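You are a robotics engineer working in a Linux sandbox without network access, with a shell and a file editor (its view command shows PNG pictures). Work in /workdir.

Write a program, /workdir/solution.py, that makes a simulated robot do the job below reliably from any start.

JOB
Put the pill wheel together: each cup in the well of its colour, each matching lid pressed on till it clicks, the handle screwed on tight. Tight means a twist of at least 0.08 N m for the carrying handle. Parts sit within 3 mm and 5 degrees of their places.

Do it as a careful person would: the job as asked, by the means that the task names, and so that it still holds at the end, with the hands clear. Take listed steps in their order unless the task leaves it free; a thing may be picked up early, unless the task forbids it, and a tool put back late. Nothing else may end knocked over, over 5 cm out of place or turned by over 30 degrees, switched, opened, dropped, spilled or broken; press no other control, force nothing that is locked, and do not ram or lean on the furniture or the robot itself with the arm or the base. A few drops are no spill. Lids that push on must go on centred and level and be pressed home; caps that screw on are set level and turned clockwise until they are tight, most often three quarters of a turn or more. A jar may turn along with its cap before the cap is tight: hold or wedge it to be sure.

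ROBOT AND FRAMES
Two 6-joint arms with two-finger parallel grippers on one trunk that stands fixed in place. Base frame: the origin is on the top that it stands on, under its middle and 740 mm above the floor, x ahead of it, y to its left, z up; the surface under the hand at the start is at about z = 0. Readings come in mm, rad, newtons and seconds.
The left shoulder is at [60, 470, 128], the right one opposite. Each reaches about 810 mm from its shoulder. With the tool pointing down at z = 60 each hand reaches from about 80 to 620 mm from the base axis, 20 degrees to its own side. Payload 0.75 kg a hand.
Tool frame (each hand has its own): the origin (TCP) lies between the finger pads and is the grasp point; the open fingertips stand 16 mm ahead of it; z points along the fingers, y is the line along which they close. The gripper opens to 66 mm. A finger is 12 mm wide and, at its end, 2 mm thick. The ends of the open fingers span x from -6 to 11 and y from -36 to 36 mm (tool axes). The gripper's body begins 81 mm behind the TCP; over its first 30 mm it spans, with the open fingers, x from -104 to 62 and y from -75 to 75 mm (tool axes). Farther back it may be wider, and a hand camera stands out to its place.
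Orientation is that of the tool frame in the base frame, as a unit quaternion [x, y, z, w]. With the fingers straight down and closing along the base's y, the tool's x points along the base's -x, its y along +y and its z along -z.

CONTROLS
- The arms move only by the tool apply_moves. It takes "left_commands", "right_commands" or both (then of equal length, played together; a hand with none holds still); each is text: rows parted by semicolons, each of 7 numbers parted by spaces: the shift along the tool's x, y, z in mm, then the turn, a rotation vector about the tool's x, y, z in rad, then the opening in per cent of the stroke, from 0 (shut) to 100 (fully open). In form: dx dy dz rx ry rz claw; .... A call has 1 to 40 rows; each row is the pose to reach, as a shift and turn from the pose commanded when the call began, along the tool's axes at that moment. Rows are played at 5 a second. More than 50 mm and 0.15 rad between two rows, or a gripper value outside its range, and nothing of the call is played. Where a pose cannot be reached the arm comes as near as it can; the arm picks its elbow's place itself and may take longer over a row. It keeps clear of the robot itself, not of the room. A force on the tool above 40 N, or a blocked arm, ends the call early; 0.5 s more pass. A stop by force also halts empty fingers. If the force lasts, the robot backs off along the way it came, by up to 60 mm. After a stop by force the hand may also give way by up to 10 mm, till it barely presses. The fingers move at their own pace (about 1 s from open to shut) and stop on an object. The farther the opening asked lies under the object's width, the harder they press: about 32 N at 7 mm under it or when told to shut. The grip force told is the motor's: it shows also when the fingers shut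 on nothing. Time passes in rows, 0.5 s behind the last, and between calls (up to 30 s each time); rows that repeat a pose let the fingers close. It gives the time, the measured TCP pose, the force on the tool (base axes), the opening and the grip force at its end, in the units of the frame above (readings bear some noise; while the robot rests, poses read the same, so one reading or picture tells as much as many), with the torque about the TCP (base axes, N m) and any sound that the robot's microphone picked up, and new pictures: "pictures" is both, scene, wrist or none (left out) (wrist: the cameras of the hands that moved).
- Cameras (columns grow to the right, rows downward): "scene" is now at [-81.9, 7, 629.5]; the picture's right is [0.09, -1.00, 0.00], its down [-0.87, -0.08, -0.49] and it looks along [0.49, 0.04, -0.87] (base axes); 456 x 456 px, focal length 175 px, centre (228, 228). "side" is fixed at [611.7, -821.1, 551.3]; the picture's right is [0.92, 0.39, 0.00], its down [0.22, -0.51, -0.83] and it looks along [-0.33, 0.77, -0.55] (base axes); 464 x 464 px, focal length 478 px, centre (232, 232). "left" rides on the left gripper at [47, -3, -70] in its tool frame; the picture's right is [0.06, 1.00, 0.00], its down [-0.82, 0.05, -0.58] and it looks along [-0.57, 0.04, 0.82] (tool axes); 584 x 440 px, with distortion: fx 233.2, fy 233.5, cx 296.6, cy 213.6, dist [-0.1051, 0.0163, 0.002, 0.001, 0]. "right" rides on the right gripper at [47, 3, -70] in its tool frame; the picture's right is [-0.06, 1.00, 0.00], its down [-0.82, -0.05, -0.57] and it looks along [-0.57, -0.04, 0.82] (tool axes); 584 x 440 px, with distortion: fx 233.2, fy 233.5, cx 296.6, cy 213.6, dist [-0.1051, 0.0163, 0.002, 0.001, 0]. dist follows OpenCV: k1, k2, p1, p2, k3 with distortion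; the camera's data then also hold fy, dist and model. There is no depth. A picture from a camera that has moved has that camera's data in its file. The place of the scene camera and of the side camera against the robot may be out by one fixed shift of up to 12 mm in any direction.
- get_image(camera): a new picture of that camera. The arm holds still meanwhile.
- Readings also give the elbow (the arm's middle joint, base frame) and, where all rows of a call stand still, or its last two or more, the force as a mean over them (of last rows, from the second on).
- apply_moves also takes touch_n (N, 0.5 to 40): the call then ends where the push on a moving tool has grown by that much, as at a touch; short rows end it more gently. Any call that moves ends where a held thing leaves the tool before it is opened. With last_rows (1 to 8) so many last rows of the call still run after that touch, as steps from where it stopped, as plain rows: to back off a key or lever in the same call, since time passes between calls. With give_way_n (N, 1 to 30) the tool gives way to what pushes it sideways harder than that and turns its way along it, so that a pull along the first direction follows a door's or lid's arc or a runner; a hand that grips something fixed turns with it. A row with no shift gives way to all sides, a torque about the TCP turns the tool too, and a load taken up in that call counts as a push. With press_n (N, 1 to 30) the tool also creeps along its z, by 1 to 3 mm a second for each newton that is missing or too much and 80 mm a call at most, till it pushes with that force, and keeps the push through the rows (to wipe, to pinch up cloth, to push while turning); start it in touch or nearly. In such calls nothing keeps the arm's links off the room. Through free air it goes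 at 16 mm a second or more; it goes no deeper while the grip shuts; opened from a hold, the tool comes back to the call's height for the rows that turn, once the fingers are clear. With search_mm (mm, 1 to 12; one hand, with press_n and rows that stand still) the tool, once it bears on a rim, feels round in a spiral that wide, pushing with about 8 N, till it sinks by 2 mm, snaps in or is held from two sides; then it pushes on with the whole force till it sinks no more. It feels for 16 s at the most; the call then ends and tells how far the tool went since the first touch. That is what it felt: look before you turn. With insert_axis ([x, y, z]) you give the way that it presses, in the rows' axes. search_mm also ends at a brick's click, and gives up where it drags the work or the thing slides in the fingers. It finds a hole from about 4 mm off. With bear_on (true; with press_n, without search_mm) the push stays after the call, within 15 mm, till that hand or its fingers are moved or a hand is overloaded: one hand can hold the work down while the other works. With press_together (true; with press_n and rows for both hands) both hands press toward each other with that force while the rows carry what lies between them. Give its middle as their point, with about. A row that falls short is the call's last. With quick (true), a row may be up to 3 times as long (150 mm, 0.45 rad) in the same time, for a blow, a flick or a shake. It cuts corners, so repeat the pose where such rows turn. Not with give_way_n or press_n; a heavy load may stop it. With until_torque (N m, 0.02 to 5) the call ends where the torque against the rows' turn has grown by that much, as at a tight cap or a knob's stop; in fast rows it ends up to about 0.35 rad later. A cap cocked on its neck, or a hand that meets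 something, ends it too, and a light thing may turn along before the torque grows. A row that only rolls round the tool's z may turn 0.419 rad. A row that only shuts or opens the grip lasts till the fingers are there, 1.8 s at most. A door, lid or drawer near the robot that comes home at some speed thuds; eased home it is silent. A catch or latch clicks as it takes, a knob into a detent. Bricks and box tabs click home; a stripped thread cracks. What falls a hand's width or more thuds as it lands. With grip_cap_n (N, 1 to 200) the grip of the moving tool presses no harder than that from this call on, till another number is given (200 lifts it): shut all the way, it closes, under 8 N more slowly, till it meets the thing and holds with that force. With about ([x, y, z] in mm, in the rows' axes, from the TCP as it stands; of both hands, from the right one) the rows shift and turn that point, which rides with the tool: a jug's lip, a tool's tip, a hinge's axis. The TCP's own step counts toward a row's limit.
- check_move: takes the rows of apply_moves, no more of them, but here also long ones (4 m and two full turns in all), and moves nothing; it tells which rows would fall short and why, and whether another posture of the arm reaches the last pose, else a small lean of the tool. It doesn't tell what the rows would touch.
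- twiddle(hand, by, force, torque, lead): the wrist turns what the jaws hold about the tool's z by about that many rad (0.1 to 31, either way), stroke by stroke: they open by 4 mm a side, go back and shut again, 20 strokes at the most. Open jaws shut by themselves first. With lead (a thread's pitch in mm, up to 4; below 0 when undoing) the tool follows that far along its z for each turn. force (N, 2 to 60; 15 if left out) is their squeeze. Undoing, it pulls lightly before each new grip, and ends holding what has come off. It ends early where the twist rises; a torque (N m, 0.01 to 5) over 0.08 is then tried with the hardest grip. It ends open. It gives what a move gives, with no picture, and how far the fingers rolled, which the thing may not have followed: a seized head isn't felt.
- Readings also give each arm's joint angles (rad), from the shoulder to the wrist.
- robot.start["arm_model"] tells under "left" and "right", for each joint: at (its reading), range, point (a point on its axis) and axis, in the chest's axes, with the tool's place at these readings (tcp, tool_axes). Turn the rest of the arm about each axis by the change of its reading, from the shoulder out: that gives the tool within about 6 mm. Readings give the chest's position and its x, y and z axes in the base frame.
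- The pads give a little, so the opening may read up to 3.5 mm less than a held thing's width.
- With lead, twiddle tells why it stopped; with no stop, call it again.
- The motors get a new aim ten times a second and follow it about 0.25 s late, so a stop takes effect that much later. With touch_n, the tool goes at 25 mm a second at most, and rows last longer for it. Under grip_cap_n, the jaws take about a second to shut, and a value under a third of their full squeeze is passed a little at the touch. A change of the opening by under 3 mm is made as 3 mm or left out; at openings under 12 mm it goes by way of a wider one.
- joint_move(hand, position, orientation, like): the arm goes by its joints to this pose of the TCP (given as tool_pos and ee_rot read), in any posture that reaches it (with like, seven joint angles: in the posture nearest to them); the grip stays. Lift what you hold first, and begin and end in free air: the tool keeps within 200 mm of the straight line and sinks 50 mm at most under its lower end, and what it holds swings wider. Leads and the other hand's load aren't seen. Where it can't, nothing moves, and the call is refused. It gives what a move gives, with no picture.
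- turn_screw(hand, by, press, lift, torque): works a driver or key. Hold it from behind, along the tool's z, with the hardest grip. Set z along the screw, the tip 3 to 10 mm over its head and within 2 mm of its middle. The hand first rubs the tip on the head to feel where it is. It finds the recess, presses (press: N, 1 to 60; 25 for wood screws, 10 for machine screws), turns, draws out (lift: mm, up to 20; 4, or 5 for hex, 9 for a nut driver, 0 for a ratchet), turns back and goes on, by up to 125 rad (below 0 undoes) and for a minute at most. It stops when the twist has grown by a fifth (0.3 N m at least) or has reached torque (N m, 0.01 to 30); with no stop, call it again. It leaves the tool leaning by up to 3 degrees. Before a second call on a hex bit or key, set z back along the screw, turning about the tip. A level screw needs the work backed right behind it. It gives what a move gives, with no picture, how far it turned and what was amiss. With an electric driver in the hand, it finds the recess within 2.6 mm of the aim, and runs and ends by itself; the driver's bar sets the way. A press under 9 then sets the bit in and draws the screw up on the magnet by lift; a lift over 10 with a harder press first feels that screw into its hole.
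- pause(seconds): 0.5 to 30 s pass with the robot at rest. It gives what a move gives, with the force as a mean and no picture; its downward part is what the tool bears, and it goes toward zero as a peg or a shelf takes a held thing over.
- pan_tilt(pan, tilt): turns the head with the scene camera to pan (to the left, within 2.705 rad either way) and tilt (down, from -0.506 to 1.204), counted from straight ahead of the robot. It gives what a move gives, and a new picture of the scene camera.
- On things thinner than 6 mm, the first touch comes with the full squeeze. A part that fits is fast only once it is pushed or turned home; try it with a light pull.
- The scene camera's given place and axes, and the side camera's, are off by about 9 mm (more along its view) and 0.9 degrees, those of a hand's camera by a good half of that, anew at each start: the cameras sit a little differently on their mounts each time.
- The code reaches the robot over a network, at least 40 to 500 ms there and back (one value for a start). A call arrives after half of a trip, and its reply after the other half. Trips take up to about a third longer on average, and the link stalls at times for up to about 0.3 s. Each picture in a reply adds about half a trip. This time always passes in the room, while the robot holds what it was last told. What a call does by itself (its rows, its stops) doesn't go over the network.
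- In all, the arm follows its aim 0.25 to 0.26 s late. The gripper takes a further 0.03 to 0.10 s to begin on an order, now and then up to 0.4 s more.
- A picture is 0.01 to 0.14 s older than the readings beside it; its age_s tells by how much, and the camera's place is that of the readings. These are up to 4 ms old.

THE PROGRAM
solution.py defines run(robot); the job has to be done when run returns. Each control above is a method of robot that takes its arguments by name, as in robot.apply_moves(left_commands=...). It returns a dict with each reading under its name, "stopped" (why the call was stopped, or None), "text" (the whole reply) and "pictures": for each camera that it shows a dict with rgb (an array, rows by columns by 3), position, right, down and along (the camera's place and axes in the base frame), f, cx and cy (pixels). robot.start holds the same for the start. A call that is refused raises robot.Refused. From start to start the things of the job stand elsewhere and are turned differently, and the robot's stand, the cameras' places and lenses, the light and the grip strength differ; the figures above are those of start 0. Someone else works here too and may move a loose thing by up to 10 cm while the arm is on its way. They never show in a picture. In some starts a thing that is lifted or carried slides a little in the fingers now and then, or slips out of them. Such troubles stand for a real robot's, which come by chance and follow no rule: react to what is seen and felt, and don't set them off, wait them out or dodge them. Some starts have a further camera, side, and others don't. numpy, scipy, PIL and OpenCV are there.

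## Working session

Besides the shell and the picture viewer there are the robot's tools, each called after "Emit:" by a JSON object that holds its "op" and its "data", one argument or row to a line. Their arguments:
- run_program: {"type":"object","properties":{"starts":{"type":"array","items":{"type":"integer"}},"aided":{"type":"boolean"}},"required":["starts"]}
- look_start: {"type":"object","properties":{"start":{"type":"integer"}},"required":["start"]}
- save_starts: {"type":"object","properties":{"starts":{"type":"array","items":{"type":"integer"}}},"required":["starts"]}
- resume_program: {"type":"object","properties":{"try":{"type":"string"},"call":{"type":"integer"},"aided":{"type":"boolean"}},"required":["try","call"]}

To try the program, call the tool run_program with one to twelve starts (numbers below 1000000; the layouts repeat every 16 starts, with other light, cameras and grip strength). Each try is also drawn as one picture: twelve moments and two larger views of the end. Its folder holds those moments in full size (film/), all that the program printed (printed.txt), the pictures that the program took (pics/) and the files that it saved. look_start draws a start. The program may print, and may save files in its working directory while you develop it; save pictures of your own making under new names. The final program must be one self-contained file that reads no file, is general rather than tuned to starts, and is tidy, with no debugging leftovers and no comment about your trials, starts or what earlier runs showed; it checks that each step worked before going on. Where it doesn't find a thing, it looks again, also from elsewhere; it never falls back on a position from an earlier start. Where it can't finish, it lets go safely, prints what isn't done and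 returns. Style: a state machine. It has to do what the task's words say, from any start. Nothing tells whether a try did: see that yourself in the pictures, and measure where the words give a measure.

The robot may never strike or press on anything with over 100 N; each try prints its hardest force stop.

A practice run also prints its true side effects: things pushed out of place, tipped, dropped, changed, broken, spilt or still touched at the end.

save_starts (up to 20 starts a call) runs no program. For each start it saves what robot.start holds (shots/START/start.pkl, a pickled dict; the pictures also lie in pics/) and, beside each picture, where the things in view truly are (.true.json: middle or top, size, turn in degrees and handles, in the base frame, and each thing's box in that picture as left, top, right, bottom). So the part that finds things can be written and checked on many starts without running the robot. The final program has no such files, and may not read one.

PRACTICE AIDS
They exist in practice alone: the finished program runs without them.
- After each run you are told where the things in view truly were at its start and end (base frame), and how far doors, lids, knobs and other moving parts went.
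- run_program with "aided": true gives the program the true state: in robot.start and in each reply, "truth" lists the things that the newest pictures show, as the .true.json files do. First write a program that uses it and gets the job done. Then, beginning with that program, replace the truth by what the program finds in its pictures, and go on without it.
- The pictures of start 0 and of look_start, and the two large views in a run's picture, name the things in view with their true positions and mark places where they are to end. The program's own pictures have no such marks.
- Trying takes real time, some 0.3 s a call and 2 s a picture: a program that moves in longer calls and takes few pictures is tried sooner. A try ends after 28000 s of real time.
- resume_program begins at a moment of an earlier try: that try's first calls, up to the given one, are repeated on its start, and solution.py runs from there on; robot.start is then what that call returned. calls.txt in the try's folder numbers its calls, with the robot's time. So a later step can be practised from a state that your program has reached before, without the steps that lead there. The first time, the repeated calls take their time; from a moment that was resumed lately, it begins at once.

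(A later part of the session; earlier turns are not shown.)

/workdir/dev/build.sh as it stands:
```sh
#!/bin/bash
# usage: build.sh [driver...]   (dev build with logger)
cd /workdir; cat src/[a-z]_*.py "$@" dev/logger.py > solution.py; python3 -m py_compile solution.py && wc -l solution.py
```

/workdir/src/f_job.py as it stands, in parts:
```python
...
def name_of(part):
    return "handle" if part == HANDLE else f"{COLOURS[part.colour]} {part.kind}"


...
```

```bash
cd /workdir && cat src/e_plan.py
```

```text
# ---------------------------------------------------------------- planning

Move = namedtuple("Move", "cost arm grip spin spot")  # the spot is None for a move into the wheel
Stroke = namedtuple("Stroke", "cost arm tool angle")

GRASP_HEIGHT = {"cup": 27.0, "lid": 8.0, "handle": 68.0}
CARRY_HEIGHT = 70.0
WIDE = 58.0
UPRIGHT_LEANS = (0.0, 0.15, 0.3, 0.42, 0.54, 0.65, -0.15, -0.3)
RIGHTING_LEANS = np.array([0.87, 1.05, 1.25, -0.7, -0.85, -1.0])
FULL_TURN = np.linspace(0, 2 * np.pi, 24, endpoint=False)


def hand_points(opening):
    """Points on the fingers, the gripper's body, the camera and the wrist, in the tool frame."""
    sections = ((16, -2, 9, 3), (4, -7, 11, 8), (-10, -12, 14, 14), (-22, -16, 16, 20), (-46, -25, 29, 23))
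    fingers = [(x, side * (opening / 2 + y), z) for z, low, high, thick in sections
               for x in (low, high) for y in (0, thick) for side in (-1, 1)]
    body = [(x, y, z) for x in np.linspace(-104, 62, 7) for y in np.linspace(-75, 75, 7) for z in (-81, -111)]
    camera = [(x, y, -62) for x in (35, 62) for y in (-15, 15)]
    return np.vstack([fingers, body, camera, circle(55, -150, count=8), circle(55, -210, count=8)])


def clearance(points, obstacles):
    gaps = np.hypot(points[:, :1] - obstacles[:, 0], points[:, 1:2] - obstacles[:, 1]) - obstacles[:, 2]
    return np.maximum(gaps, points[:, 2:] - obstacles[:, 3]).min()


def grip_of(kind, lean):
    """A part's pose in the tool frame, where the fingers lean by this much against its axis."""
    on_roll_axis = kind == "handle" and lean == 0
    pad = (FINGERTIP - 4 * UP) * [not on_roll_axis, 1, 1]
    return inverse(pose(UP * GRASP_HEIGHT[kind]) @ hand_attitude(0, lean) @ pose(-pad))


def hover(tool, height):
    """A pose this much higher than the tool's, and drawn back a little along the fingers."""
    back = tool @ pose(-35 * UP)
    return raised(back, height - (back - tool)[2, 3])


def turned_about(axis, angle, tool):
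    return pose(axis[:3, 3]) @ about_z(angle) @ pose(-axis[:3, 3]) @ tool


def strain(arm, tool, least_bend):
    """How awkward a pose is for an arm; infinite where it can't be held well."""
    waist, shoulder, elbow, twist, pitch, roll = arm.solve(tool)
    bend = elbow - ELBOW_CRANK
    if not (least_bend < bend < 2.7 and 0.3 < pitch < 2.1 and -1.7 < shoulder < 1.15
            and abs(twist) < 2.0 and max(abs(waist), abs(roll)) < 2.9):
        return np.inf
    return (max(1 - bend, 0) / 0.2) ** 2 + (max(0.7 - pitch, 0) / 0.2) ** 2 + (twist / 0.6) ** 2 + (roll / 2.5) ** 2


class Planner:
    """Chooses the arm, the grip and the hand's poses for the next move of one part."""

    def __init__(self, arms, table, part, failures):
        self.arms, self.table, self.part, self.failures = arms, table, part, failures
        self.obstacles = table.obstacles(but=part)
        self.hands = {opening: hand_points(opening) for opening in (WIDE, 2 * RADIUS[part.kind] + 12)}

    def cost(self, arm, tool, rise, wide=False):
        """Of working at a pose that is approached from this high above."""
        total = strain(arm, tool, 0.66)
        if total == np.inf or max(strain(arm, high, 0.47) for high in (raised(tool, rise), hover(tool, rise))) == np.inf:
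            return np.inf
        hand = self.hands[WIDE if wide else 2 * RADIUS[self.part.kind] + 12]
        points = carry(tool, hand)
        gap = min(clearance(np.vstack([points, carry(hover(tool, rise), hand)]), self.obstacles),
                  points[hand[:, 2] < -50, 2].min())
        if gap < 1 or points[:, 2].min() < 0.8:
            return np.inf
        again = sum(other is arm and norm(step_of(inverse(failed) @ tool) / ([30] * 3 + [0.3] * 3)) < 1
                    for other, failed in self.failures)
        return total + (max(14 - gap, 0) / 3) ** 2 + (tool[2, 1] / 0.1) ** 2 + 3 * again

    def cheapest(self, arm, tools, rise, wide=False, travel=0.0):
        """The cost and the index of the best among some poses."""
        costs = [self.cost(arm, tool, rise, wide) + travel * min(norm(arm.solve(tool) - arm.joints), 3)
                 for tool in tools]
        return min(costs), int(np.argmin(costs))

    def placing(self, arm, grip, spot, travel=0.0):
        """The cost and the tool's pose for putting the held part on a spot or into the wheel."""
        if spot is None and self.part == HANDLE:
            stroke = self.stroke(arm, grip, CARRY_HEIGHT - PLATE_TOP)
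            return stroke.cost, stroke.tool
        frame = self.table.seat(self.part) if spot is None else spot
        middle = pose(middle_of(self.part, frame))
        tools = [turned_about(middle, yaw, frame @ inverse(grip)) for yaw in FULL_TURN]
        cost, index = self.cheapest(arm, tools, CARRY_HEIGHT - frame[2, 3] * (spot is None), travel=travel)
        return cost, tools[index]

    def stroke(self, arm, grip, rise):
        """The longest clockwise turn that an arm can give the handle on its stud."""
        seat = self.table.seat(HANDLE)[:3, 3]
        step = 0.2
        headings = bearing(seat - arm.shoulder[:3, 3]) + np.arange(2.8, -2.9, -step)
        tools = [pose(seat) @ about_z(heading) @ inverse(grip) for heading in headings]
        costs = np.array([self.cost(arm, tool, rise) for tool in tools] + [np.inf])
        lengths = [np.argmax(costs[first:] > 15) for first in range(len(tools))]
        first = int(np.argmax(lengths))
        angle = step * (lengths[first] - 1)
        if angle < 0.7:
            return Stroke(np.inf, arm, None, 0.0)
        return Stroke(costs[first:first + lengths[first]].mean() + 20 / angle, arm, tools[first], angle)

    def best_stroke(self):
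        strokes = [self.stroke(arm, grip_of("handle", lean), 35) for arm in self.arms for lean in UPRIGHT_LEANS[:6]]
        return min(strokes, key=lambda stroke: stroke.cost + 1.5 * min(norm(stroke.arm.joints - PARKED), 1) * -1)

    def spots(self, arm, near, count=8):
        """Free places on the table that suit this arm and the one that is to finish the part."""
        seat = self.table.seat(self.part)[:3, 3]
        finisher = min(self.arms, key=lambda other: norm(other.shoulder[:3, 3] - seat) - 40 * (other is arm))
        grid = table_grid((290, 0), 450, 30.0).reshape(-1, 2)
        grid = grid[(grid[:, 0] > 70) & (grid[:, 0] < 540)]
        x, y, radius, height = self.obstacles.T
        free = (np.hypot(grid[:, :1] - x, grid[:, 1:] - y) - radius - 0.25 * (height.clip(60, 260) - 60)).min(1)
        costs = (np.maximum(80 - free, 0) / 15) ** 2 + norm(grid - near[:2]) / 150
        for user in (arm, finisher):
            distance = norm(grid - user.shoulder[:2, 3])
            costs += (np.maximum(distance - 440, 0) / 70) ** 2 + (np.maximum(330 - distance, 0) / 40) ** 2
        costs[free < HEIGHT[self.part.kind] / 2 + 32] = np.inf
        while count and costs.min() < np.inf:
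            place = grid[costs.argmin()]
            yield costs.min(), np.r_[place, 0]
            costs[norm(grid - place) < 50] = np.inf
            count -= 1

    def best_spot(self, arm, grip, near, rests):
        """The cost and the part's pose for laying it down in one of these attitudes."""
        options = [(cost + self.placing(arm, grip, pose(place) @ rest)[0], pose(place) @ rest)
                   for cost, place in self.spots(arm, near) for rest in rests]
        return min(options, key=lambda option: option[0], default=(np.inf, None))

    def move(self, frame):
        """The best move for the part: into the wheel if it can be, else a step toward that."""
        kind, upright = self.part.kind, [np.eye(4)]
        on_side = [lying(kind, 0) @ about_z(spin) for spin in (0, np.pi)]
        if frame[2, 2] > 0.7:
            stages = (UPRIGHT_LEANS, 0.0, None), (UPRIGHT_LEANS, 0.0, upright)
        elif frame[2, 2] > -0.7:
            stages = (RIGHTING_LEANS, 0.9, upright), (np.pi / 2 + np.array([0, -0.3, 0.3]), 1.6, on_side)
        else:
            stages = ((np.pi - RIGHTING_LEANS, 2.3, on_side),)
        best = Move(np.inf, None, None, None, None)
        for detour, (leans, natural, rests) in zip((0, 25), stages):
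            for lean in leans:
                for arm in self.arms:
                    grip = grip_of(kind, lean)
                    tools = [frame @ about_z(spin) @ inverse(grip) for spin in FULL_TURN]
                    cost, index = self.cheapest(arm, tools, CARRY_HEIGHT, wide=True, travel=1.5)
                    cost += detour + ((abs(wrap(lean)) - natural) / 0.35) ** 2
                    if cost < best.cost:
                        more, spot = ((self.placing(arm, grip, None)[0], None) if rests is None
                                      else self.best_spot(arm, grip, frame[:3, 3], rests))
                        if cost + more < best.cost:
                            best = Move(cost + more, arm, grip, FULL_TURN[index], spot)
            if best.cost < 30:
                break
        return best if best.arm else None


def route(arm, goal, obstacles, points):
    """Joint waypoints to a goal, with a detour where the straight way comes too near something."""
    def gap(joints):
        body = carry(arm.stated(joints + arm.errors[:6]), points)
        return min(clearance(body, obstacles), body[:, 2].min())

    def narrowest(way):
        legs = zip([arm.joints] + way, way)
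        return min(gap(joints) for start, end in legs for joints in np.linspace(start, end, 14))

    def drawn_in(joints, share):
        return joints + share * (PARKED - joints) * [0, 1, 1, 1, 1, 0]

    start, middle = arm.joints, (arm.joints + goal) / 2
    ways = [[goal], [drawn_in(middle, 0.2), goal], [drawn_in(middle, 0.45), goal],
            [np.r_[start[:5], goal[5]], goal], [np.r_[goal[:5], start[5]], goal]]
    ways += [[drawn_in(start, share), drawn_in(goal, share), goal] for share in (0.25, 0.5, 1.0)]
    enough, gaps = min(gap(start) - 2, gap(goal) - 2, 14), []
    for way in ways:
        gaps.append(narrowest(way))
        if gaps[-1] >= enough:
            break
    return ways[int(np.argmax(gaps))]
```

```bash
cd /workdir && cat src/f_job.py
```

```text
# ---------------------------------------------------------------- the job

SQUEEZE = {"cup": 20, "lid": 200, "handle": 200}
ENTRY = {"cup": RING_TOP - PLATE_TOP, "lid": HEIGHT["cup"] - LID_SEAT, "handle": STUD_TOP - PLATE_TOP}
SEATED = {"cup": 3.5, "lid": 4.0, "handle": 7.5}  # how far above home a part may rest once it is in
TIGHT = 0.25  # N m as read, which leaves the needed 0.08 beyond the joints' friction
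MOST_TRIES = 10


def name_of(part):
    return "handle" if part == HANDLE else f"{COLOURS[part.colour]} {part.kind}"


def resting_prior(frame):
    """How uncertain the pose of a part is that rests on something level."""
    turn = np.kron(np.eye(2), frame[:3, :3])
    prior = turn.T @ spread(5, 2.5, 0.01, 0.15) @ turn
    prior[5], prior[:, 5], prior[5, 5] = 0, 0, 1e-8
    return prior


class Job:
    """The state machine. Each state does one step, checks it and returns the next state."""

    def __init__(self, robot):
        self.robot = robot
        self.arms = [Arm(robot, name) for name in ("left", "right")]
        self.tracker = Tracker(self.arms)
        self.table = Table(self.tracker)
        self.head_shift = None
        self.tries, self.failures = Counter(), []
        self.part = self.move = self.arm = self.grip = self.goal = None
        self.held, self.threaded, self.turned, self.snug = False, False, 0.0, False

    # -- helpers

    def planner(self):
        return Planner(self.arms, self.table, self.part, self.failures)

    def travel(self, arm, joints, look=False):
        """Takes an arm, with what it holds, through free air."""
        if not arm.aim_known:
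            arm.jump(arm.joints)
        points = hand_points(max(arm.opening, arm.wanted_opening))
        holding = self.held and arm is self.arm
        if holding:
            points = np.vstack([points, carry(self.grip, lathe(PROFILES[self.part.kind])[::6])])
        arm.go(*route(arm, joints, self.table.obstacles(), points), look=look)

    def park(self, but=None):
        for arm in self.arms:
            if arm is not but and norm(arm.joints - PARKED) > 0.15:
                self.travel(arm, PARKED)

    def take_arm(self, arm):
        self.park(but=arm)
        self.arm = arm

    def head_picture(self, pan=0.0, tilt=1.05):
        picture = Picture(self.robot.pan_tilt(pan=pan, tilt=tilt)["pictures"]["scene"])
        if self.head_shift is not None:
            picture.frame = pose(self.head_shift) @ picture.frame
        return picture

    def spot_wheel(self):
        """Finds the wheel with the head camera. Returns the picture and the wheel's pose."""
        self.park()
        for pan, tilt in ((0.0, 1.05), (0.3, 0.9), (-0.3, 0.9)):
            picture = self.head_picture(pan, tilt)
            wheel, scores = search_wheel(picture, (300, 0), 300, self.table.fitted)
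            if np.median(scores) > 0.15:
                return picture, wheel
        raise Interrupted("the wheel is not in sight")

    def sight_wheel(self, arm, picture):
        """The wheel's pose as a hand camera sees it, or None."""
        fitted = self.table.fitted
        if self.threaded:
            picture.cover(carry(self.table.seat(HANDLE), lathe([(r + 3, z) for r, z in PROFILES["handle"]])))
        fit = self.tracker.see_wheel(arm, picture, wheel_bodies(fitted))
        if fit is None:
            wheel, scores = search_wheel(picture, self.tracker.wheel()[:2, 3], 120, fitted)
            if np.sum(scores > 0.3) >= 3:
                self.tracker.recentre(arm, wheel)
                fit = self.tracker.see_wheel(arm, picture, wheel_bodies(fitted), (20, 12, 6, 3, 2))
        return fit and fit.frame

    def view_wheel(self, arm, height, roll):
        """Takes a hand camera to where it sees the whole wheel, and looks."""
        centre = self.tracker.wheel()[:3, 3]
        way = centre - arm.shoulder[:3, 3]
        views = [pose(centre + UP * height) @ about_z(bearing(way)) @ pose([-back, 0, 0]) @ about_y(-0.25)
                 @ about_z(roll + turn) @ hand_attitude(0, 0) @ pose([-25, 0, 0])
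                 for back in max(0.0, norm(way[:2]) - 560) + np.array([0, 25, 50]) for turn in (0, 0.4, -0.4)]
        obstacles, hand = self.table.obstacles(), hand_points(STROKE)
        usable = (view for view in views
                  if strain(arm, view, 0.47) < np.inf and clearance(carry(view, hand), obstacles) > 25)
        view = next(usable, None)
        if view is None:
            return None
        self.travel(arm, arm.solve(view), look=True)
        return self.sight_wheel(arm, arm.picture())

    def measure_loose(self):
        """Refines the pose of the part under the hand. Returns whether it is there."""
        part, picture = self.part, self.arm.picture()
        guess = self.table.loose[part]
        fit = fit_outline(picture, guess, resting_prior(guess), [body_of(part)], (14, 8, 4, 2, 2))
        if fit.support < 0.55 or fit.count < 20:
            return False
        self.table.loose[part] = fit.frame
        return True

    def measure_held(self, picture):
        """Finds how the part sits in the fingers, and hides it in the picture."""
        arm, part = self.arm, self.part
        if abs(arm.opening - 2 * RADIUS[part.kind] + 1.5) > 4:
            raise Interrupted("the fingers have lost the part")
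        pivot = pose(UP * GRASP_HEIGHT[part.kind])
        lever = np.eye(6)
        lever[0, 4], lever[1, 3] = -pivot[2, 3], pivot[2, 3]
        prior = lever @ spread(2.5, 2.5, 0.08, 1e-4) @ lever.T
        fit = fit_outline(picture, arm.tool() @ self.grip, prior, [body_of(part)], (4, 2, 2))
        if fit.support < 0.7:
            wider = fit_outline(picture, arm.tool() @ self.grip, 4 * prior, [body_of(part)], (24, 14, 8, 4, 2, 2))
            fit = wider if wider.count > 1.25 * fit.count + 5 else fit
        if fit.support > 0.35 and fit.count >= 20:
            self.grip = inverse(arm.tool()) @ fit.frame
        picture.cover(carry(arm.tool() @ self.grip, lathe(PROFILES[part.kind])))

    def aim_at_seat(self):
        """Looks at the held part and the wheel, and sets the goal anew. Returns how far it shifted."""
        picture = self.arm.picture()
        self.measure_held(picture)
        wheel = self.sight_wheel(self.arm, picture)
        if wheel is None:
            return None
        seat = self.table.seat(self.part, wheel)
        spin = bearing((inverse(seat) @ self.goal @ self.grip)[:, 0])
        before, self.goal = self.goal, seat @ about_z(spin) @ inverse(self.grip)
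        return norm((self.goal - before)[:3, 3])

    def off_goal(self):
        """From where the held part's foot is to be, to where it is."""
        return ((self.arm.tool() - self.goal) @ self.grip)[:3, 3]

    def lower(self, heights):
        """Lowers the held part step by step until it rests on something."""
        for height in heights:
            self.arm.reach(raised(self.goal, height), pace=4, free=False)
            if self.off_goal()[2] > height + 2.5:
                break

    def let_go(self, rise, look=False):
        """Opens the fingers and takes the hand up and away."""
        arm = self.arm
        arm.set_fingers(2 * RADIUS[self.part.kind] + 12)
        self.held, tool = False, arm.tool()
        arm.go(arm.solve(raised(tool, 30)), arm.solve(hover(tool, rise)), pace=20, look=look)

    def failed(self, state):
        """Remembers where the hand was when a step failed, so that the next try differs."""
        self.failures.append((self.arm, self.goal))
        return state

    # -- getting to know the table

    def prepare(self):
        for arm in self.arms:
            seen = self.tracker.see_fingers(arm)
            arm.jump(PARKED)
            if not seen:
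                self.tracker.see_fingers(arm)
        return self.calibrate

    def calibrate(self):
        picture, wheel = self.spot_wheel()
        self.tracker.place_wheel(wheel)
        self.table.sheets = find_sheets(picture, wheel)
        for arm in self.arms:
            self.take_arm(arm)
            views = ((130, 0.0), (90, 1.6), (100, -1.2))
            if sum(self.view_wheel(arm, *view) is not None for view in views) < 2:
                raise Interrupted("the hand cameras don't find the wheel")
        picture, wheel = self.spot_wheel()
        shift = (self.tracker.wheel() - wheel)[:3, 3]
        if norm(shift) > 55:
            raise Interrupted("the wheel has been moved")
        self.head_shift = shift
        return self.survey

    def survey(self):
        picture, wheel = self.spot_wheel()
        moved = step_of(inverse(self.tracker.wheel()) @ wheel)
        if norm(moved[:2]) > 15 or abs(moved[5]) > 0.2:
            self.tracker.place_wheel(wheel)
        self.table.sheets = find_sheets(picture, wheel) or self.table.sheets
        self.table.note(picture)
        return self.choose

    def choose(self):
        fitted = self.table.fitted
        for part in PARTS:
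            ready = part.kind != "lid" or Part("cup", part.colour) in fitted
            if ready and part not in fitted and self.tries[part] < MOST_TRIES:
                self.part = part
                self.tries[part] += 1
                if part == HANDLE and self.threaded:
                    return self.regrip
                return self.approach if part in self.table.loose else self.search
        return self.finish

    def search(self):
        """Looks for a missing part from elsewhere."""
        self.park()
        for pan, tilt in ((0.0, 1.2), (0.6, 0.95), (-0.6, 0.95)):
            if self.part in self.table.note(self.head_picture(pan, tilt)):
                return self.approach
        self.tries[self.part] += 3
        return self.survey

    # -- taking a part

    def plan_move(self):
        frame = self.table.loose[self.part]
        self.move = self.planner().move(frame)
        if self.move:
            self.goal = frame @ about_z(self.move.spin) @ inverse(self.move.grip)
        return self.move

    def approach(self):
        part, table = self.part, self.table
        for _ in range(3):
            if not self.plan_move():
                self.tries[part] += 3
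                return self.survey
            arm = self.move.arm
            near = norm(step_of(inverse(hover(self.goal, 63)) @ arm.tool()) / ([40] * 3 + [0.6] * 3)) < 1
            if near and _:
                return self.grasp
            self.take_arm(arm)
            arm.wanted_opening = WIDE
            self.travel(arm, arm.solve(hover(self.goal, 63)), look=True)
            expected = middle_of(part, table.loose[part])
            if part not in table.note(arm.picture(), expected) and not self.measure_loose():
                table.mirages.append((part, expected))
                del table.loose[part]
                return self.survey
        return self.choose

    def grasp(self):
        arm, part, move = self.arm, self.part, self.move
        frame = self.table.loose[part]
        top = carry(frame, lathe(PROFILES[part.kind]))[:, 2].max()
        above = top + 12 - carry(self.goal, FINGERTIP)[2]
        self.travel(arm, arm.solve(raised(self.goal, max(above, 45))))
        for height, pace in ((above, 15), (0, 8), (0, 4)):
            arm.reach(raised(self.goal, height), pace=pace, look=True, free=height > 0)
            if not self.measure_loose():
                return self.failed(self.back_off)
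            self.goal = self.table.loose[part] @ about_z(move.spin) @ inverse(move.grip)
            if height == 0 and (np.abs((inverse(self.goal) @ arm.tool())[:3, 3]) < [2, 4, 2]).all():
                break
        arm.set_fingers(0, SQUEEZE[part.kind], look=True)
        if abs(arm.opening - 2 * RADIUS[part.kind] + 1.5) > 4:
            return self.failed(self.back_off)
        grip = inverse(arm.tool()) @ self.table.loose.pop(part)
        self.grip = pose([0, -carry(grip, UP * GRASP_HEIGHT[part.kind])[1], 0]) @ grip
        self.held = True
        self.measure_held(arm.picture())
        return self.lift

    def lift(self):
        arm = self.arm
        arm.reach(raised(arm.tool(), CARRY_HEIGHT), pace=25, look=True)
        self.measure_held(arm.picture())
        return self.deliver if self.move.spot is None else self.set_down

    def back_off(self):
        """Opens the hand where it is and takes it up, clear of everything."""
        arm = self.arm
        arm.set_fingers(max(arm.opening, 2 * RADIUS[self.part.kind] + 12))
        self.held, tool = False, arm.tool()
        arm.reach(hover(tool, max(85 - tool[2, 3], 35)) if tool[2, 3] < 150 else tool, pace=15, free=False)
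        return self.survey

    # -- putting it down

    def set_down(self):
        """Stands the part on the table, for the other hand or for a better grip."""
        arm, part, spot = self.arm, self.part, self.move.spot
        cost, self.goal = self.planner().placing(arm, self.grip, spot, travel=1.0)
        if cost == np.inf:
            return self.put_aside
        self.travel(arm, arm.solve(hover(self.goal, CARRY_HEIGHT)), look=True)
        picture, frame = arm.picture(), self.goal @ self.grip
        self.measure_held(picture)
        self.table.note(picture, spot[:3, 3])
        self.table.loose.pop(part, None)
        if clearance(carry(frame, lathe(PROFILES[part.kind])), self.table.obstacles()) < 15:
            return self.put_aside
        self.goal = frame @ inverse(self.grip)
        arm.go(arm.solve(raised(self.goal, 45)), arm.solve(raised(self.goal, 10)), pace=12)
        self.lower((4, 1, -2, -5))
        self.table.loose[part] = frame
        self.let_go(CARRY_HEIGHT)
        return self.choose

    def put_aside(self):
        """Finds a free spot for a held part that can't go where it was meant to."""
        self.tries[self.part] += 1
        upright = (self.arm.tool() @ self.grip)[2, 2] > 0.7
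        rests = [np.eye(4)] if upright else [lying(self.part.kind, 0) @ about_z(spin) for spin in (0, np.pi)]
        cost, spot = self.planner().best_spot(self.arm, self.grip, self.arm.tool()[:3, 3], rests)
        if cost == np.inf or self.tries[self.part] > MOST_TRIES + 3:
            return self.back_off
        self.move = self.move._replace(spot=spot)
        return self.set_down

    def deliver(self):
        """Carries the part over its place in the wheel."""
        arm, rise = self.arm, CARRY_HEIGHT - seat_of(self.part)[2]
        for _ in range(4):
            cost, self.goal = self.planner().placing(arm, self.grip, None, travel=1.0)
            if cost == np.inf:
                break
            self.travel(arm, arm.solve(hover(self.goal, rise)), look=True)
            shift = self.aim_at_seat()
            if shift is None:
                self.tracker.place_wheel(self.spot_wheel()[1])
            elif shift < 15:
                return self.insert
        return self.put_aside

    def insert(self):
        arm, kind = self.arm, self.part.kind
        entry, rise = ENTRY[kind], CARRY_HEIGHT - seat_of(self.part)[2]
        arm.reach(raised(self.goal, max(rise - 12, entry + 16)), pace=15)
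        for _ in range(4):
            arm.reach(raised(self.goal, entry + 9), pace=10, look=True)
            shift = self.aim_at_seat()
            if shift is None or shift > 8:
                break
            for height in (entry + 6, entry + 4, entry + 3):
                arm.reach(raised(self.goal, height), pace=4)
                if norm(self.off_goal()[:2]) < 0.8:
                    break
            self.lower((entry - 3, 3, 0, -3))
            if self.off_goal()[2] < SEATED[kind]:
                return {"cup": self.release, "lid": self.press, "handle": self.screw}[kind]
            arm.reach(raised(self.goal, entry + 16), pace=10, free=False)
        arm.reach(raised(arm.tool(), CARRY_HEIGHT - (arm.tool() @ self.grip)[2, 3]), pace=15)
        self.tries[self.part] += 1
        return self.failed(self.deliver if self.tries[self.part] % 2 else self.put_aside)

    def press(self):
        """Pushes the lid down, harder and harder, until it clicks."""
        arm = self.arm
        rest, joints, arm.clicked = arm.aim, arm.joints, False
        for newtons in np.arange(4, 40, 2.5):
            if arm.play([rest + arm.push(newtons, joints)] * 2) or arm.clicked or norm(arm.force) > 34:
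                break
        arm.play(arm.rows(arm.aim, rest, 30))
        return self.release

    def release(self):
        arm, part = self.arm, self.part
        self.let_go(CARRY_HEIGHT, look=True)
        self.table.fitted.add(part)
        self.sight_wheel(arm, arm.picture())
        if part.kind == "lid" and not arm.clicked:
            print("no click", name_of(part))
        return self.choose

    # -- the handle

    def turn_handle(self, angle, step, newtons, **options):
        """Turns the held handle clockwise, pressing the wheel onto the table. Returns whether it stopped."""
        arm = self.arm
        tool = arm.tool()
        axis = pose(carry(tool @ self.grip, UP * GRASP_HEIGHT["handle"]))
        path = [turned_about(axis, -share, tool) for share in np.arange(step, angle + step / 2, step)]
        stopped = arm.follow(path, newtons, **options)
        self.turned += np.unwrap([0.0] + [-a for a in np.arange(step, angle + step / 2, step)])[-1] * 0
        return stopped

    def room_to_turn(self):
        arm, planner = self.arm, self.planner()
        tool = arm.tool()
        axis = pose(carry(tool @ self.grip, UP * GRASP_HEIGHT["handle"]))
        angle, roll = 0.0, arm.joints[5]
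        while angle < 5.6:
            ahead = turned_about(axis, -angle - 0.1, tool)
            if planner.cost(arm, ahead, 35) > 25 or arm.solve(ahead)[5] < roll - 1:
                break
            angle, roll = angle + 0.1, arm.solve(ahead)[5]
        return angle

    def screw(self):
        """One stroke, which ends early where the twist begins to rise."""
        arm = self.arm
        self.threaded = True
        angle = self.room_to_turn()
        if self.snug:
            return self.tighten
        roll = arm.joints[5] - arm.joints[0]
        stopped = self.turn_handle(angle, 0.08, 5, until_torque=0.06)
        self.turned += arm.joints[5] - arm.joints[0] - roll
        if stopped and "torque" not in stopped:
            raise Interrupted(stopped)
        if stopped:
            return self.tighten
        return self.next_stroke

    def tighten(self):
        """Turns on in small steps until the twist is well over what is needed."""
        arm = self.arm
        self.snug = True
        room = min(self.room_to_turn(), 0.6)
        tool, start, joints = arm.tool(), arm.aim, arm.joints
        axis = pose(carry(tool @ self.grip, UP * GRASP_HEIGHT["handle"]))
        pressed = start + arm.push(8, joints)
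        for angle in np.arange(0, room, 0.02):
            arm.play([pressed + arm.solve(turned_about(axis, -angle, tool)) - joints] * 2)
            if arm.torque[2] > TIGHT:
                arm.play(arm.rows(arm.aim, start + arm.joints - joints, 30))
                self.let_go(45, look=True)
                self.table.fitted.add(HANDLE)
                return self.choose
        self.snug = room < 0.6
        return self.next_stroke

    def next_stroke(self):
        arm = self.arm
        arm.go(arm.joints, free=False)
        self.let_go(35)
        if self.turned > 40:
            self.tries[HANDLE] = MOST_TRIES
            return self.choose
        return self.regrip

    def regrip(self):
        """Takes hold of the handle on the wheel for the next stroke."""
        for _ in range(4):
            stroke = self.planner().best_stroke()
            if stroke.cost == np.inf:
                return self.survey
            arm = stroke.arm
            self.take_arm(arm)
            arm.wanted_opening = 2 * RADIUS["handle"] + 16
            expected = self.table.seat(HANDLE)
            self.travel(arm, arm.solve(hover(stroke.tool, 35)), look=True)
            wheel = self.sight_wheel(arm, arm.picture())
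            if wheel is None:
                return self.survey
            shift = (self.table.seat(HANDLE, wheel) - expected)[:3, 3]
            if norm(shift) < 15:
                break
        self.goal, self.grip = raised(pose(shift) @ stroke.tool, 2), inverse(stroke.tool) @ expected
        arm.reach(raised(self.goal, 22), pace=12)
        arm.reach(self.goal, pace=6)
        arm.set_fingers(0, SQUEEZE["handle"])
        if abs(arm.opening - 2 * RADIUS["handle"] + 1.5) > 4:
            self.threaded = False
            return self.back_off
        self.held = True
        return self.screw

    # -- trouble and the end

    def recover(self):
        """After a move that ended early."""
        self.tries["recover"] += 1
        if self.tries["recover"] > 30:
            return None
        if self.head_shift is None:
            return self.calibrate
        arm = self.arm
        if self.held and not self.threaded and abs(arm.opening - 2 * RADIUS[self.part.kind] + 1.5) < 4:
            low = (arm.tool() @ self.grip)[2, 3]
            arm.reach(raised(arm.tool(), max(CARRY_HEIGHT - low, 5)), pace=15, free=False)
            return self.failed(self.put_aside)
        return self.failed(self.back_off)

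    def finish(self):
        self.park()
        return None


def run(robot):
    job = Job(robot)
    state = job.prepare
    while state:
        try:
            state = state()
        except (Interrupted, robot.Refused) as trouble:
            print(f"Interrupted in {state.__name__}: {trouble}")
            state = job.recover
    missing = [name_of(part) for part in PARTS if part not in job.table.fitted]
    print("Not done: " + ", ".join(missing) if missing else "The pill wheel is put together.")
```

```bash
cd /workdir && cat dev/replay.py dev/lib.py dev/r1.py dev/t5.py dev/mont.py; ls runs; ls runs/015_start8; cat start0/pics/000_side.json | head -30
```

```text
import pickle, cv2, numpy as np
class End(BaseException): pass
class Refused(Exception): pass
def load(run):
    L=pickle.load(open(f'/workdir/runs/{run}/log.pkl','rb'))
    return L
def full(r):
    r=dict(r)
    if r.get('pictures'):
        r['pictures']={k:({**v,'rgb':cv2.imdecode(v['rgb'],1)} if v['rgb'].ndim<3 else v) for k,v in r['pictures'].items()}
    return r
class Replay:
    Refused=Refused
    def __init__(s,run,stop=None):
        s.L=load(run); s.start=s.L[0][2]; s.i=0; s.stop=stop
    def __getattr__(s,name):
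        def call(**kw):
            s.i+=1
            if s.i>=len(s.L) or (s.stop and s.i>s.stop): raise End('end')
            n,k,r=s.L[s.i]
            if n!=name: raise End(f'diverged at {s.i}: {name} vs {n}')
            if 'refused' in r: raise Refused(r['refused'])
            return full(r)
        return call
import pickle,glob,sys,numpy as np,cv2
for f in ('a_head','b_vision','c_arm','d_table','e_plan','f_job'): exec(open(f'/workdir/src/{f}.py').read())
np.set_printoptions(precision=1,suppress=True,linewidth=200)
def pics(run): return pickle.load(open(f'/workdir/runs/{run}/pics.pkl','rb'))
def P(d):
    p=Picture(d['data'],d['frame'])
    if d['frame'] is not None: p.hide_fingers(d['tool'],d['opening'])
    return p
def thing(d,name): return [t for t in d['truth'] if t['name']==name]
SURVEYS=[f'014_start{s}' for s in range(8)]+[f'015_start{s}' for s in range(8,16)]
def tile(ims,cols,out):
    h=max(i.shape[0] for i in ims); w=max(i.shape[1] for i in ims); rows=-(-len(ims)//cols)
    M=np.zeros((rows*h,cols*w,3),np.uint8)
    for k,i in enumerate(ims): M[k//cols*h:k//cols*h+i.shape[0],k%cols*w:k%cols*w+i.shape[1]]=i
    cv2.imwrite(out,M[...,::-1])
def crop(img,c,half,z):
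    return cv2.warpAffine(img,np.float32([[z,0,z*(half-c[0])],[0,z,z*(half-c[1])]]),(int(2*half*z),)*2,flags=cv2.INTER_CUBIC)
import sys; sys.path.insert(0,'dev')
from replay import *
run_=sys.argv[1]
src=open(f'runs/{run_}/solution.py').read().split('# ---- development only')[0]
exec(src)
_p=Arm.play
def play(self,commands,*a,**k):
    j0=self.joints.copy(); r=_p(self,commands,*a,**k)
    W=forward(self.aim); w=W[:3,3]-HAND*W[:3,2]
    sys.stderr.write('%3d %s n%2d q %s moved %s lag %s wrist %.0f %s\n'%(self.robot.i,self.name[0],len(commands),np.round(self.joints*100).astype(int),np.round((self.joints-j0)*1e3).astype(int),np.round((self.joints-self.aim)*1e3).astype(int),norm(w),r or ''))
    return r
Arm.play=play
import io,contextlib
try:
    with contextlib.redirect_stdout(io.StringIO()): run(Replay(run_))
except BaseException as e: print(repr(e))
exec(open('dev/lib.py').read())
import time,json
sys.path.insert(0,'dev'); from replay import *
NAME={'cup':'pill cup','lid':'pill cup lid','handle':'carrying handle'}
for r in SURVEYS:
    D=pics(r); d=[d for d in D if d['cam']=='scene'][0]; p=P(d); job=Job(Replay(r))
    for a in job.arms: a.joints=PARKED.copy()
    W,sc=search_wheel(p,(290,0),260,set()); tw=np.array(thing(d,'pill wheel')[0]['centre'],float)
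    sh=pose(np.r_[tw[:2]-W[:2,3],0]); p.frame=sh@p.frame; job.tracker.place_wheel(sh@W); tb=job.table; tb.sheets=find_sheets(p,sh@W); tb.note(p)
    out=[]; t0=time.time()
    for part in PARTS:
        job.part=part; s=''
        for k in range(4):
            m=job.plan_move()
            if not m: s+='NONE'; break
            s+='%s%d/%d'%(m.arm.name[0],round(np.degrees(np.arctan2(-m.grip[0,2],-m.grip[2,2])*-1)),m.cost)
            if m.spot is None: break
            s+='>'; tb.loose[part]=m.spot
        out.append(s); tb.fitted.add(part); tb.loose.pop(part)
    tb.fitted.discard(HANDLE); st=job.planner().best_stroke()
    print(r[9:],' '.join(out),'stroke',st.arm.name,'%.1f lean %.2f'%(st.angle,np.arccos(-st.tool[2,2])),'%.0fs'%(time.time()-t0))
import sys, cv2, numpy as np, os
def mont(ims,out,cols=2,scale=1.0,labels=None):
    ims=[cv2.resize(i,None,fx=scale,fy=scale,interpolation=cv2.INTER_CUBIC) if scale!=1 else i.copy() for i in ims]
    H=max(i.shape[0] for i in ims); W=max(i.shape[1] for i in ims)
    rows=(len(ims)+cols-1)//cols
    C=np.zeros((rows*H,cols*W,3),np.uint8)
    for k,i in enumerate(ims):
        if labels: cv2.putText(i,str(labels[k]),(4,16),0,0.55,(0,0,0),3); cv2.putText(i,str(labels[k]),(4,16),0,0.55,(0,255,255),1)
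        C[(k//cols)*H:(k//cols)*H+i.shape[0],(k%cols)*W:(k%cols)*W+i.shape[1]]=i
    cv2.imwrite(out,C)
if __name__=='__main__':
    out,cols,scale=sys.argv[1],int(sys.argv[2]),float(sys.argv[3])
    fs=sys.argv[4:]
    mont([cv2.imread(f) for f in fs],out,cols,scale,[os.path.basename(f) for f in fs])
002_start0
003_start0
003_start3
004_start15
004_start2
005_start0
006_start0
007_start3
008_start0
009_start0
010_start0
011_start0
012_start0
013_start0
014_start0
014_start1
014_start2
014_start3
014_start4
014_start5
014_start6
014_start7
015_start10
015_start11
015_start12
015_start13
015_start14
015_start15
015_start8
015_start9
calls.txt
film
film.png
log.pkl
pics
pics.pkl
printed.txt
solution.py
{"position": [611.7, -821.1, 551.3], "right": [0.9188, 0.3948, 0.0], "down": [0.2181, -0.5075, -0.8336], "along": [-0.3291, 0.7659, -0.5524], "f": 478.4, "cx": 232.0, "cy": 232.0, "age_s": 0.074}
```

View /workdir/start0/pics/000_side.png

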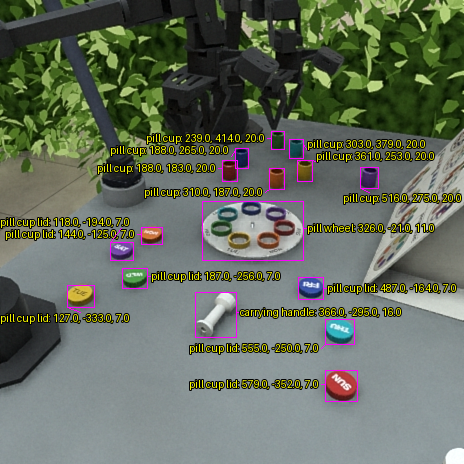

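```bash
cd /workdir && cat > dev/logger.py <<'EOF'


# ---- development only
import pickle as _pickle, traceback as _traceback, time as _time
class _Logged:
    def __init__(self, robot):
        self._robot, self.start, self.Refused, self.log = robot, robot.start, robot.Refused, []
        self.log.append(("start", {}, robot.start))
    def __getattr__(self, name):
        method = getattr(self._robot, name)
        def call(**kw):
            try:
                reply = method(**kw)
            except self._robot.Refused as e:
                self.log.append((name, kw, {"refused": str(e)})); raise
            slim = dict(reply)
            if reply.get("pictures"):
                slim["pictures"] = {k: {**v, "rgb": cv2.imencode(".png", v["rgb"])[1]} for k, v in reply["pictures"].items()}
            self.log.append((name, kw, slim))
            return reply
        return call
_trace = []
_STATES = "prepare calibrate survey choose search approach grasp lift back_off set_down put_aside deliver insert press release screw tighten next_stroke regrip recover finish inspect tamp verify".split()
def _wrap(name):
    original = getattr(Job, name)
    def state(self):
        if name != "choose":
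            _trace.append("%d t%.0f %s %s %s" % (len(self.robot.log), next((r["t"] for _, _, r in reversed(self.robot.log) if "t" in r), 0), name, self.part and name_of(self.part), self.arm and self.arm.name))
        return original(self)
    state.__name__ = name
    setattr(Job, name, state)
for _name in _STATES:
    if hasattr(Job, _name): _wrap(_name)
_run = run
def run(robot):
    logged = _Logged(robot)
    t0 = _time.process_time()
    try:
        _run(logged)
    except Exception:
        print(_traceback.format_exc())
    finally:
        _pickle.dump(logged.log, open("log.pkl", "wb"))
        open("trace.txt", "w").write("\n".join(_trace) + "\n")
        print("calls", len(logged.log), "cpu %.0f" % (_time.process_time() - t0), dict(Counter(s.split()[2] for s in _trace)))
EOF
dev/build.sh
```

```text
1629 solution.py
```

Emit:
{"op": "run_program", "data": {
  "starts": [0],
  "aided": true
}}

```text
start 0: the program ran to its end; ended at 1054 s after 513 calls; force stops 0; side effects: none; picture: runs/016_start0/film.png
truly, at the start (base frame, mm): pill wheel middle [326.0, -21.0, 11.0], turned 100.0 degrees; pill cup middle [188.0, 183.0, 20.0], turned -118.0 degrees; pill cup middle [310.0, 187.0, 20.0], turned -37.0 degrees; pill cup middle [361.0, 253.0, 20.0], turned 29.0 degrees; pill cup middle [239.0, 414.0, 20.0], turned 25.0 degrees; pill cup middle [303.0, 379.0, 20.0], turned 116.0 degrees; pill cup middle [188.0, 265.0, 20.0], turned -61.0 degrees; pill cup middle [516.0, 275.0, 20.0], turned -74.0 degrees; pill cup lid middle [579.0, -352.0, 7.0], turned 150.0 degrees; pill cup lid middle [144.0, -125.0, 7.0], turned -174.0 degrees; pill cup lid middle [127.0, -333.0, 7.0], turned -3.0 degrees; pill cup lid middle [187.0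, -256.0, 7.0], turned -150.0 degrees; pill cup lid middle [555.0, -250.0, 7.0], turned 178.0 degrees; pill cup lid middle [487.0, -164.0, 7.0], turned -168.0 degrees; pill cup lid middle [118.0, -194.0, 7.0], turned -10.0 degrees; carrying handle middle [366.0, -295.0, 16.0], turned -96.0 degrees
truly, at the end (base frame, mm): pill wheel middle [320.0, -21.0, 11.0], turned 97.0 degrees; pill cup middle [385.0, -12.0, 29.0], turned -110.0 degrees; pill cup middle [368.0, -67.0, 29.0], turned 68.0 degrees; pill cup middle [314.0, -85.0, 29.0], turned -163.0 degrees; pill cup middle [265.0, -55.0, 29.0], turned 77.0 degrees; pill cup middle [258.0, 1.0, 29.0], turned 64.0 degrees; pill cup middle [298.0, 42.0, 29.0], turned -125.0 degrees; pill cup middle [643.0, 384.0, 18.0], turned 55.0 degrees; pill cup lid middle [385.0, -12.0, 47.0], turned -173.0 degrees; pill cup lid middle [368.0, -67.0, 47.0], turned 148.0 degrees; pill cup lid middle [314.0, -85.0, 47.0], turned -56.0 degrees; pill cup lid middle [265.0, -55.0, 47.0], turned 141.0 degrees; pill cup lid middle [258.0, 1.0, 47.0], turned -85.0 degrees; pill cup lid middle [298.0, 42.0, 47.0], turned -131.0 degrees; pill cup lid middle [118.0, -194.0, 7.0], turned -10.0 degrees; carrying handle middle [320.0, -21.0, 49.0], turned 36.0 degrees
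Not done: purple cup, purple lid
calls 514 cpu 44 {'prepare': 1, 'calibrate': 1, 'survey': 2, 'approach': 19, 'grasp': 19, 'lift': 19, 'deliver': 21, 'insert': 21, 'release': 12, 'put_aside': 5, 'set_down': 5, 'back_off': 1, 'press': 6, 'screw': 4, 'next_stroke': 3, 'regrip': 3, 'tighten': 1, 'finish': 1}
```

View /workdir/runs/016_start0/film.png

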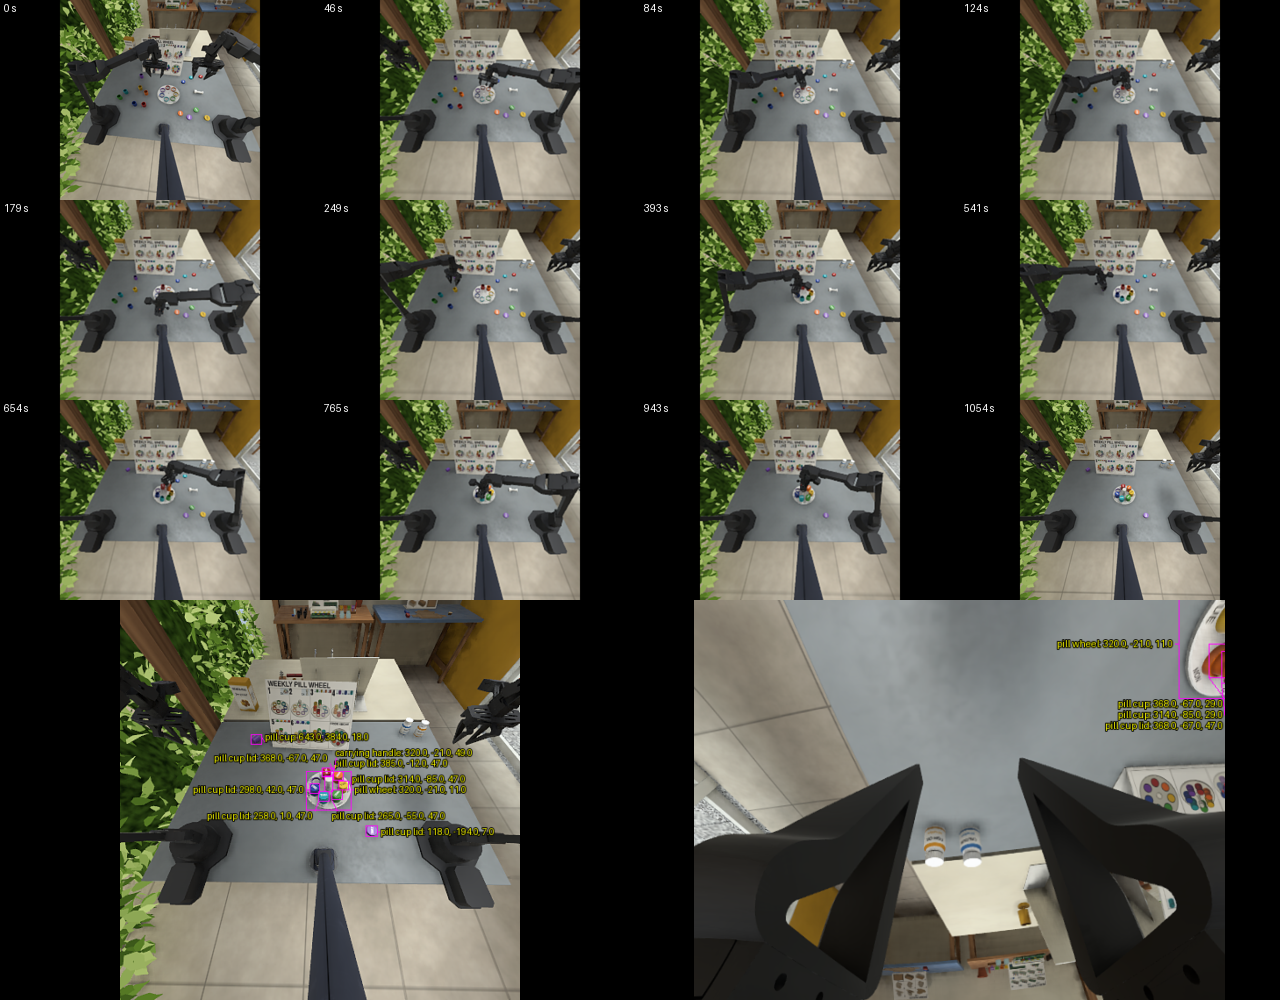

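```bash
cd /workdir && cat runs/016_start0/trace.txt | paste - - - | column -t -s$'\t'; cat runs/016_start0/printed.txt; ls runs/016_start0/pics | wc -l
```

```text
Not done: purple cup, purple lid
calls 514 cpu 44 {'prepare': 1, 'calibrate': 1, 'survey': 2, 'approach': 19, 'grasp': 19, 'lift': 19, 'deliver': 21, 'insert': 21, 'release': 12, 'put_aside': 5, 'set_down': 5, 'back_off': 1, 'press': 6, 'screw': 4, 'next_stroke': 3, 'regrip': 3, 'tighten': 1, 'finish': 1}
376bash: column: command not found
```

```bash
cd /workdir && cat runs/016_start0/trace.txt | paste - - - - ; cat runs/016_start0/calls.txt | head -5
```

```text
1 t0 prepare None None	3 t4 calibrate None None	13 t52 survey None right	14 t54 approach red cup right
15 t59 grasp red cup left	19 t67 lift red cup left	20 t69 deliver red cup left	21 t73 insert red cup left
29 t86 release red cup left	31 t90 approach orange cup left	32 t92 grasp orange cup left	36 t100 lift orange cup left
37 t102 deliver orange cup left	38 t109 insert orange cup left	60 t145 put_aside orange cup left	60 t145 set_down orange cup left
66 t158 approach orange cup left	68 t169 grasp orange cup right	73 t179 lift orange cup right	74 t180 deliver orange cup right
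75 t184 insert orange cup right	102 t224 deliver orange cup right	103 t226 insert orange cup right	110 t237 release orange cup right
112 t241 approach yellow cup right	114 t250 grasp yellow cup left	118 t257 lift yellow cup left	119 t259 deliver yellow cup left
120 t268 insert yellow cup left	132 t287 release yellow cup left	134 t291 approach green cup left	135 t298 grasp green cup left
139 t305 lift green cup left	140 t307 deliver green cup left	141 t312 insert green cup left	149 t324 release green cup left
151 t328 approach teal cup left	152 t333 grasp teal cup left	156 t341 lift teal cup left	157 t343 deliver teal cup left
158 t347 insert teal cup left	170 t365 release teal cup left	172 t369 approach blue cup left	173 t372 grasp blue cup left
177 t380 lift blue cup left	178 t382 deliver blue cup left	179 t386 insert blue cup left	194 t409 put_aside blue cup left
194 t409 set_down blue cup left	201 t422 approach blue cup left	202 t424 grasp blue cup left	206 t431 lift blue cup left
207 t433 deliver blue cup left	208 t436 insert blue cup left	215 t446 release blue cup left	217 t450 approach purple cup left
218 t454 grasp purple cup left	222 t461 lift purple cup left	223 t463 deliver purple cup left	224 t467 insert purple cup left
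231 t479 put_aside purple cup left	231 t479 set_down purple cup left	239 t494 approach purple cup left	240 t495 grasp purple cup left
244 t503 lift purple cup left	245 t505 deliver purple cup left	246 t507 insert purple cup left	254 t520 deliver purple cup left
255 t522 insert purple cup left	258 t528 put_aside purple cup left	258 t528 set_down purple cup left	266 t543 approach purple cup left
267 t544 grasp purple cup left	271 t552 lift purple cup left	272 t554 deliver purple cup left	273 t557 insert purple cup left
282 t571 deliver purple cup left	283 t574 insert purple cup left	286 t580 put_aside purple cup left	286 t580 back_off purple cup left
288 t583 survey purple cup left	290 t590 approach red lid left	291 t594 grasp red lid right	295 t601 lift red lid right
296 t603 deliver red lid right	297 t607 insert red lid right	311 t627 press red lid right	316 t632 release red lid right
318 t636 approach orange lid right	319 t640 grasp orange lid right	323 t646 lift orange lid right	324 t648 deliver orange lid right
325 t652 insert orange lid right	332 t661 press orange lid right	337 t666 release orange lid right	339 t670 approach yellow lid right
340 t674 grasp yellow lid right	344 t681 lift yellow lid right	345 t683 deliver yellow lid right	346 t687 insert yellow lid right
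355 t699 press yellow lid right	358 t702 release yellow lid right	360 t706 approach green lid right	361 t709 grasp green lid right
365 t716 lift green lid right	366 t718 deliver green lid right	367 t722 insert green lid right	376 t734 press green lid right
381 t738 release green lid right	383 t742 approach teal lid right	384 t746 grasp teal lid right	388 t753 lift teal lid right
389 t755 deliver teal lid right	390 t760 insert teal lid right	397 t770 press teal lid right	400 t773 release teal lid right
402 t777 approach blue lid right	403 t780 grasp blue lid right	407 t787 lift blue lid right	408 t789 deliver blue lid right
409 t792 insert blue lid right	418 t805 press blue lid right	424 t811 release blue lid right	426 t814 approach handle right
427 t818 grasp handle right	431 t826 lift handle right	432 t828 set_down handle right	439 t845 approach handle right
440 t849 grasp handle right	444 t856 lift handle right	445 t858 deliver handle right	446 t863 insert handle right
453 t873 screw handle right	455 t895 next_stroke handle right	458 t899 regrip handle right	463 t919 screw handle right
465 t940 next_stroke handle right	468 t945 regrip handle right	473 t964 screw handle right	475 t984 next_stroke handle right
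478 t989 regrip handle right	483 t1009 screw handle right	484 t1018 tighten handle right	512 t1048 finish handle right
1 1.9 s joint_move
2 3.8 s joint_move
3 5.0 s pan_tilt
4 10.0 s apply_moves
5 14.9 s apply_moves
```

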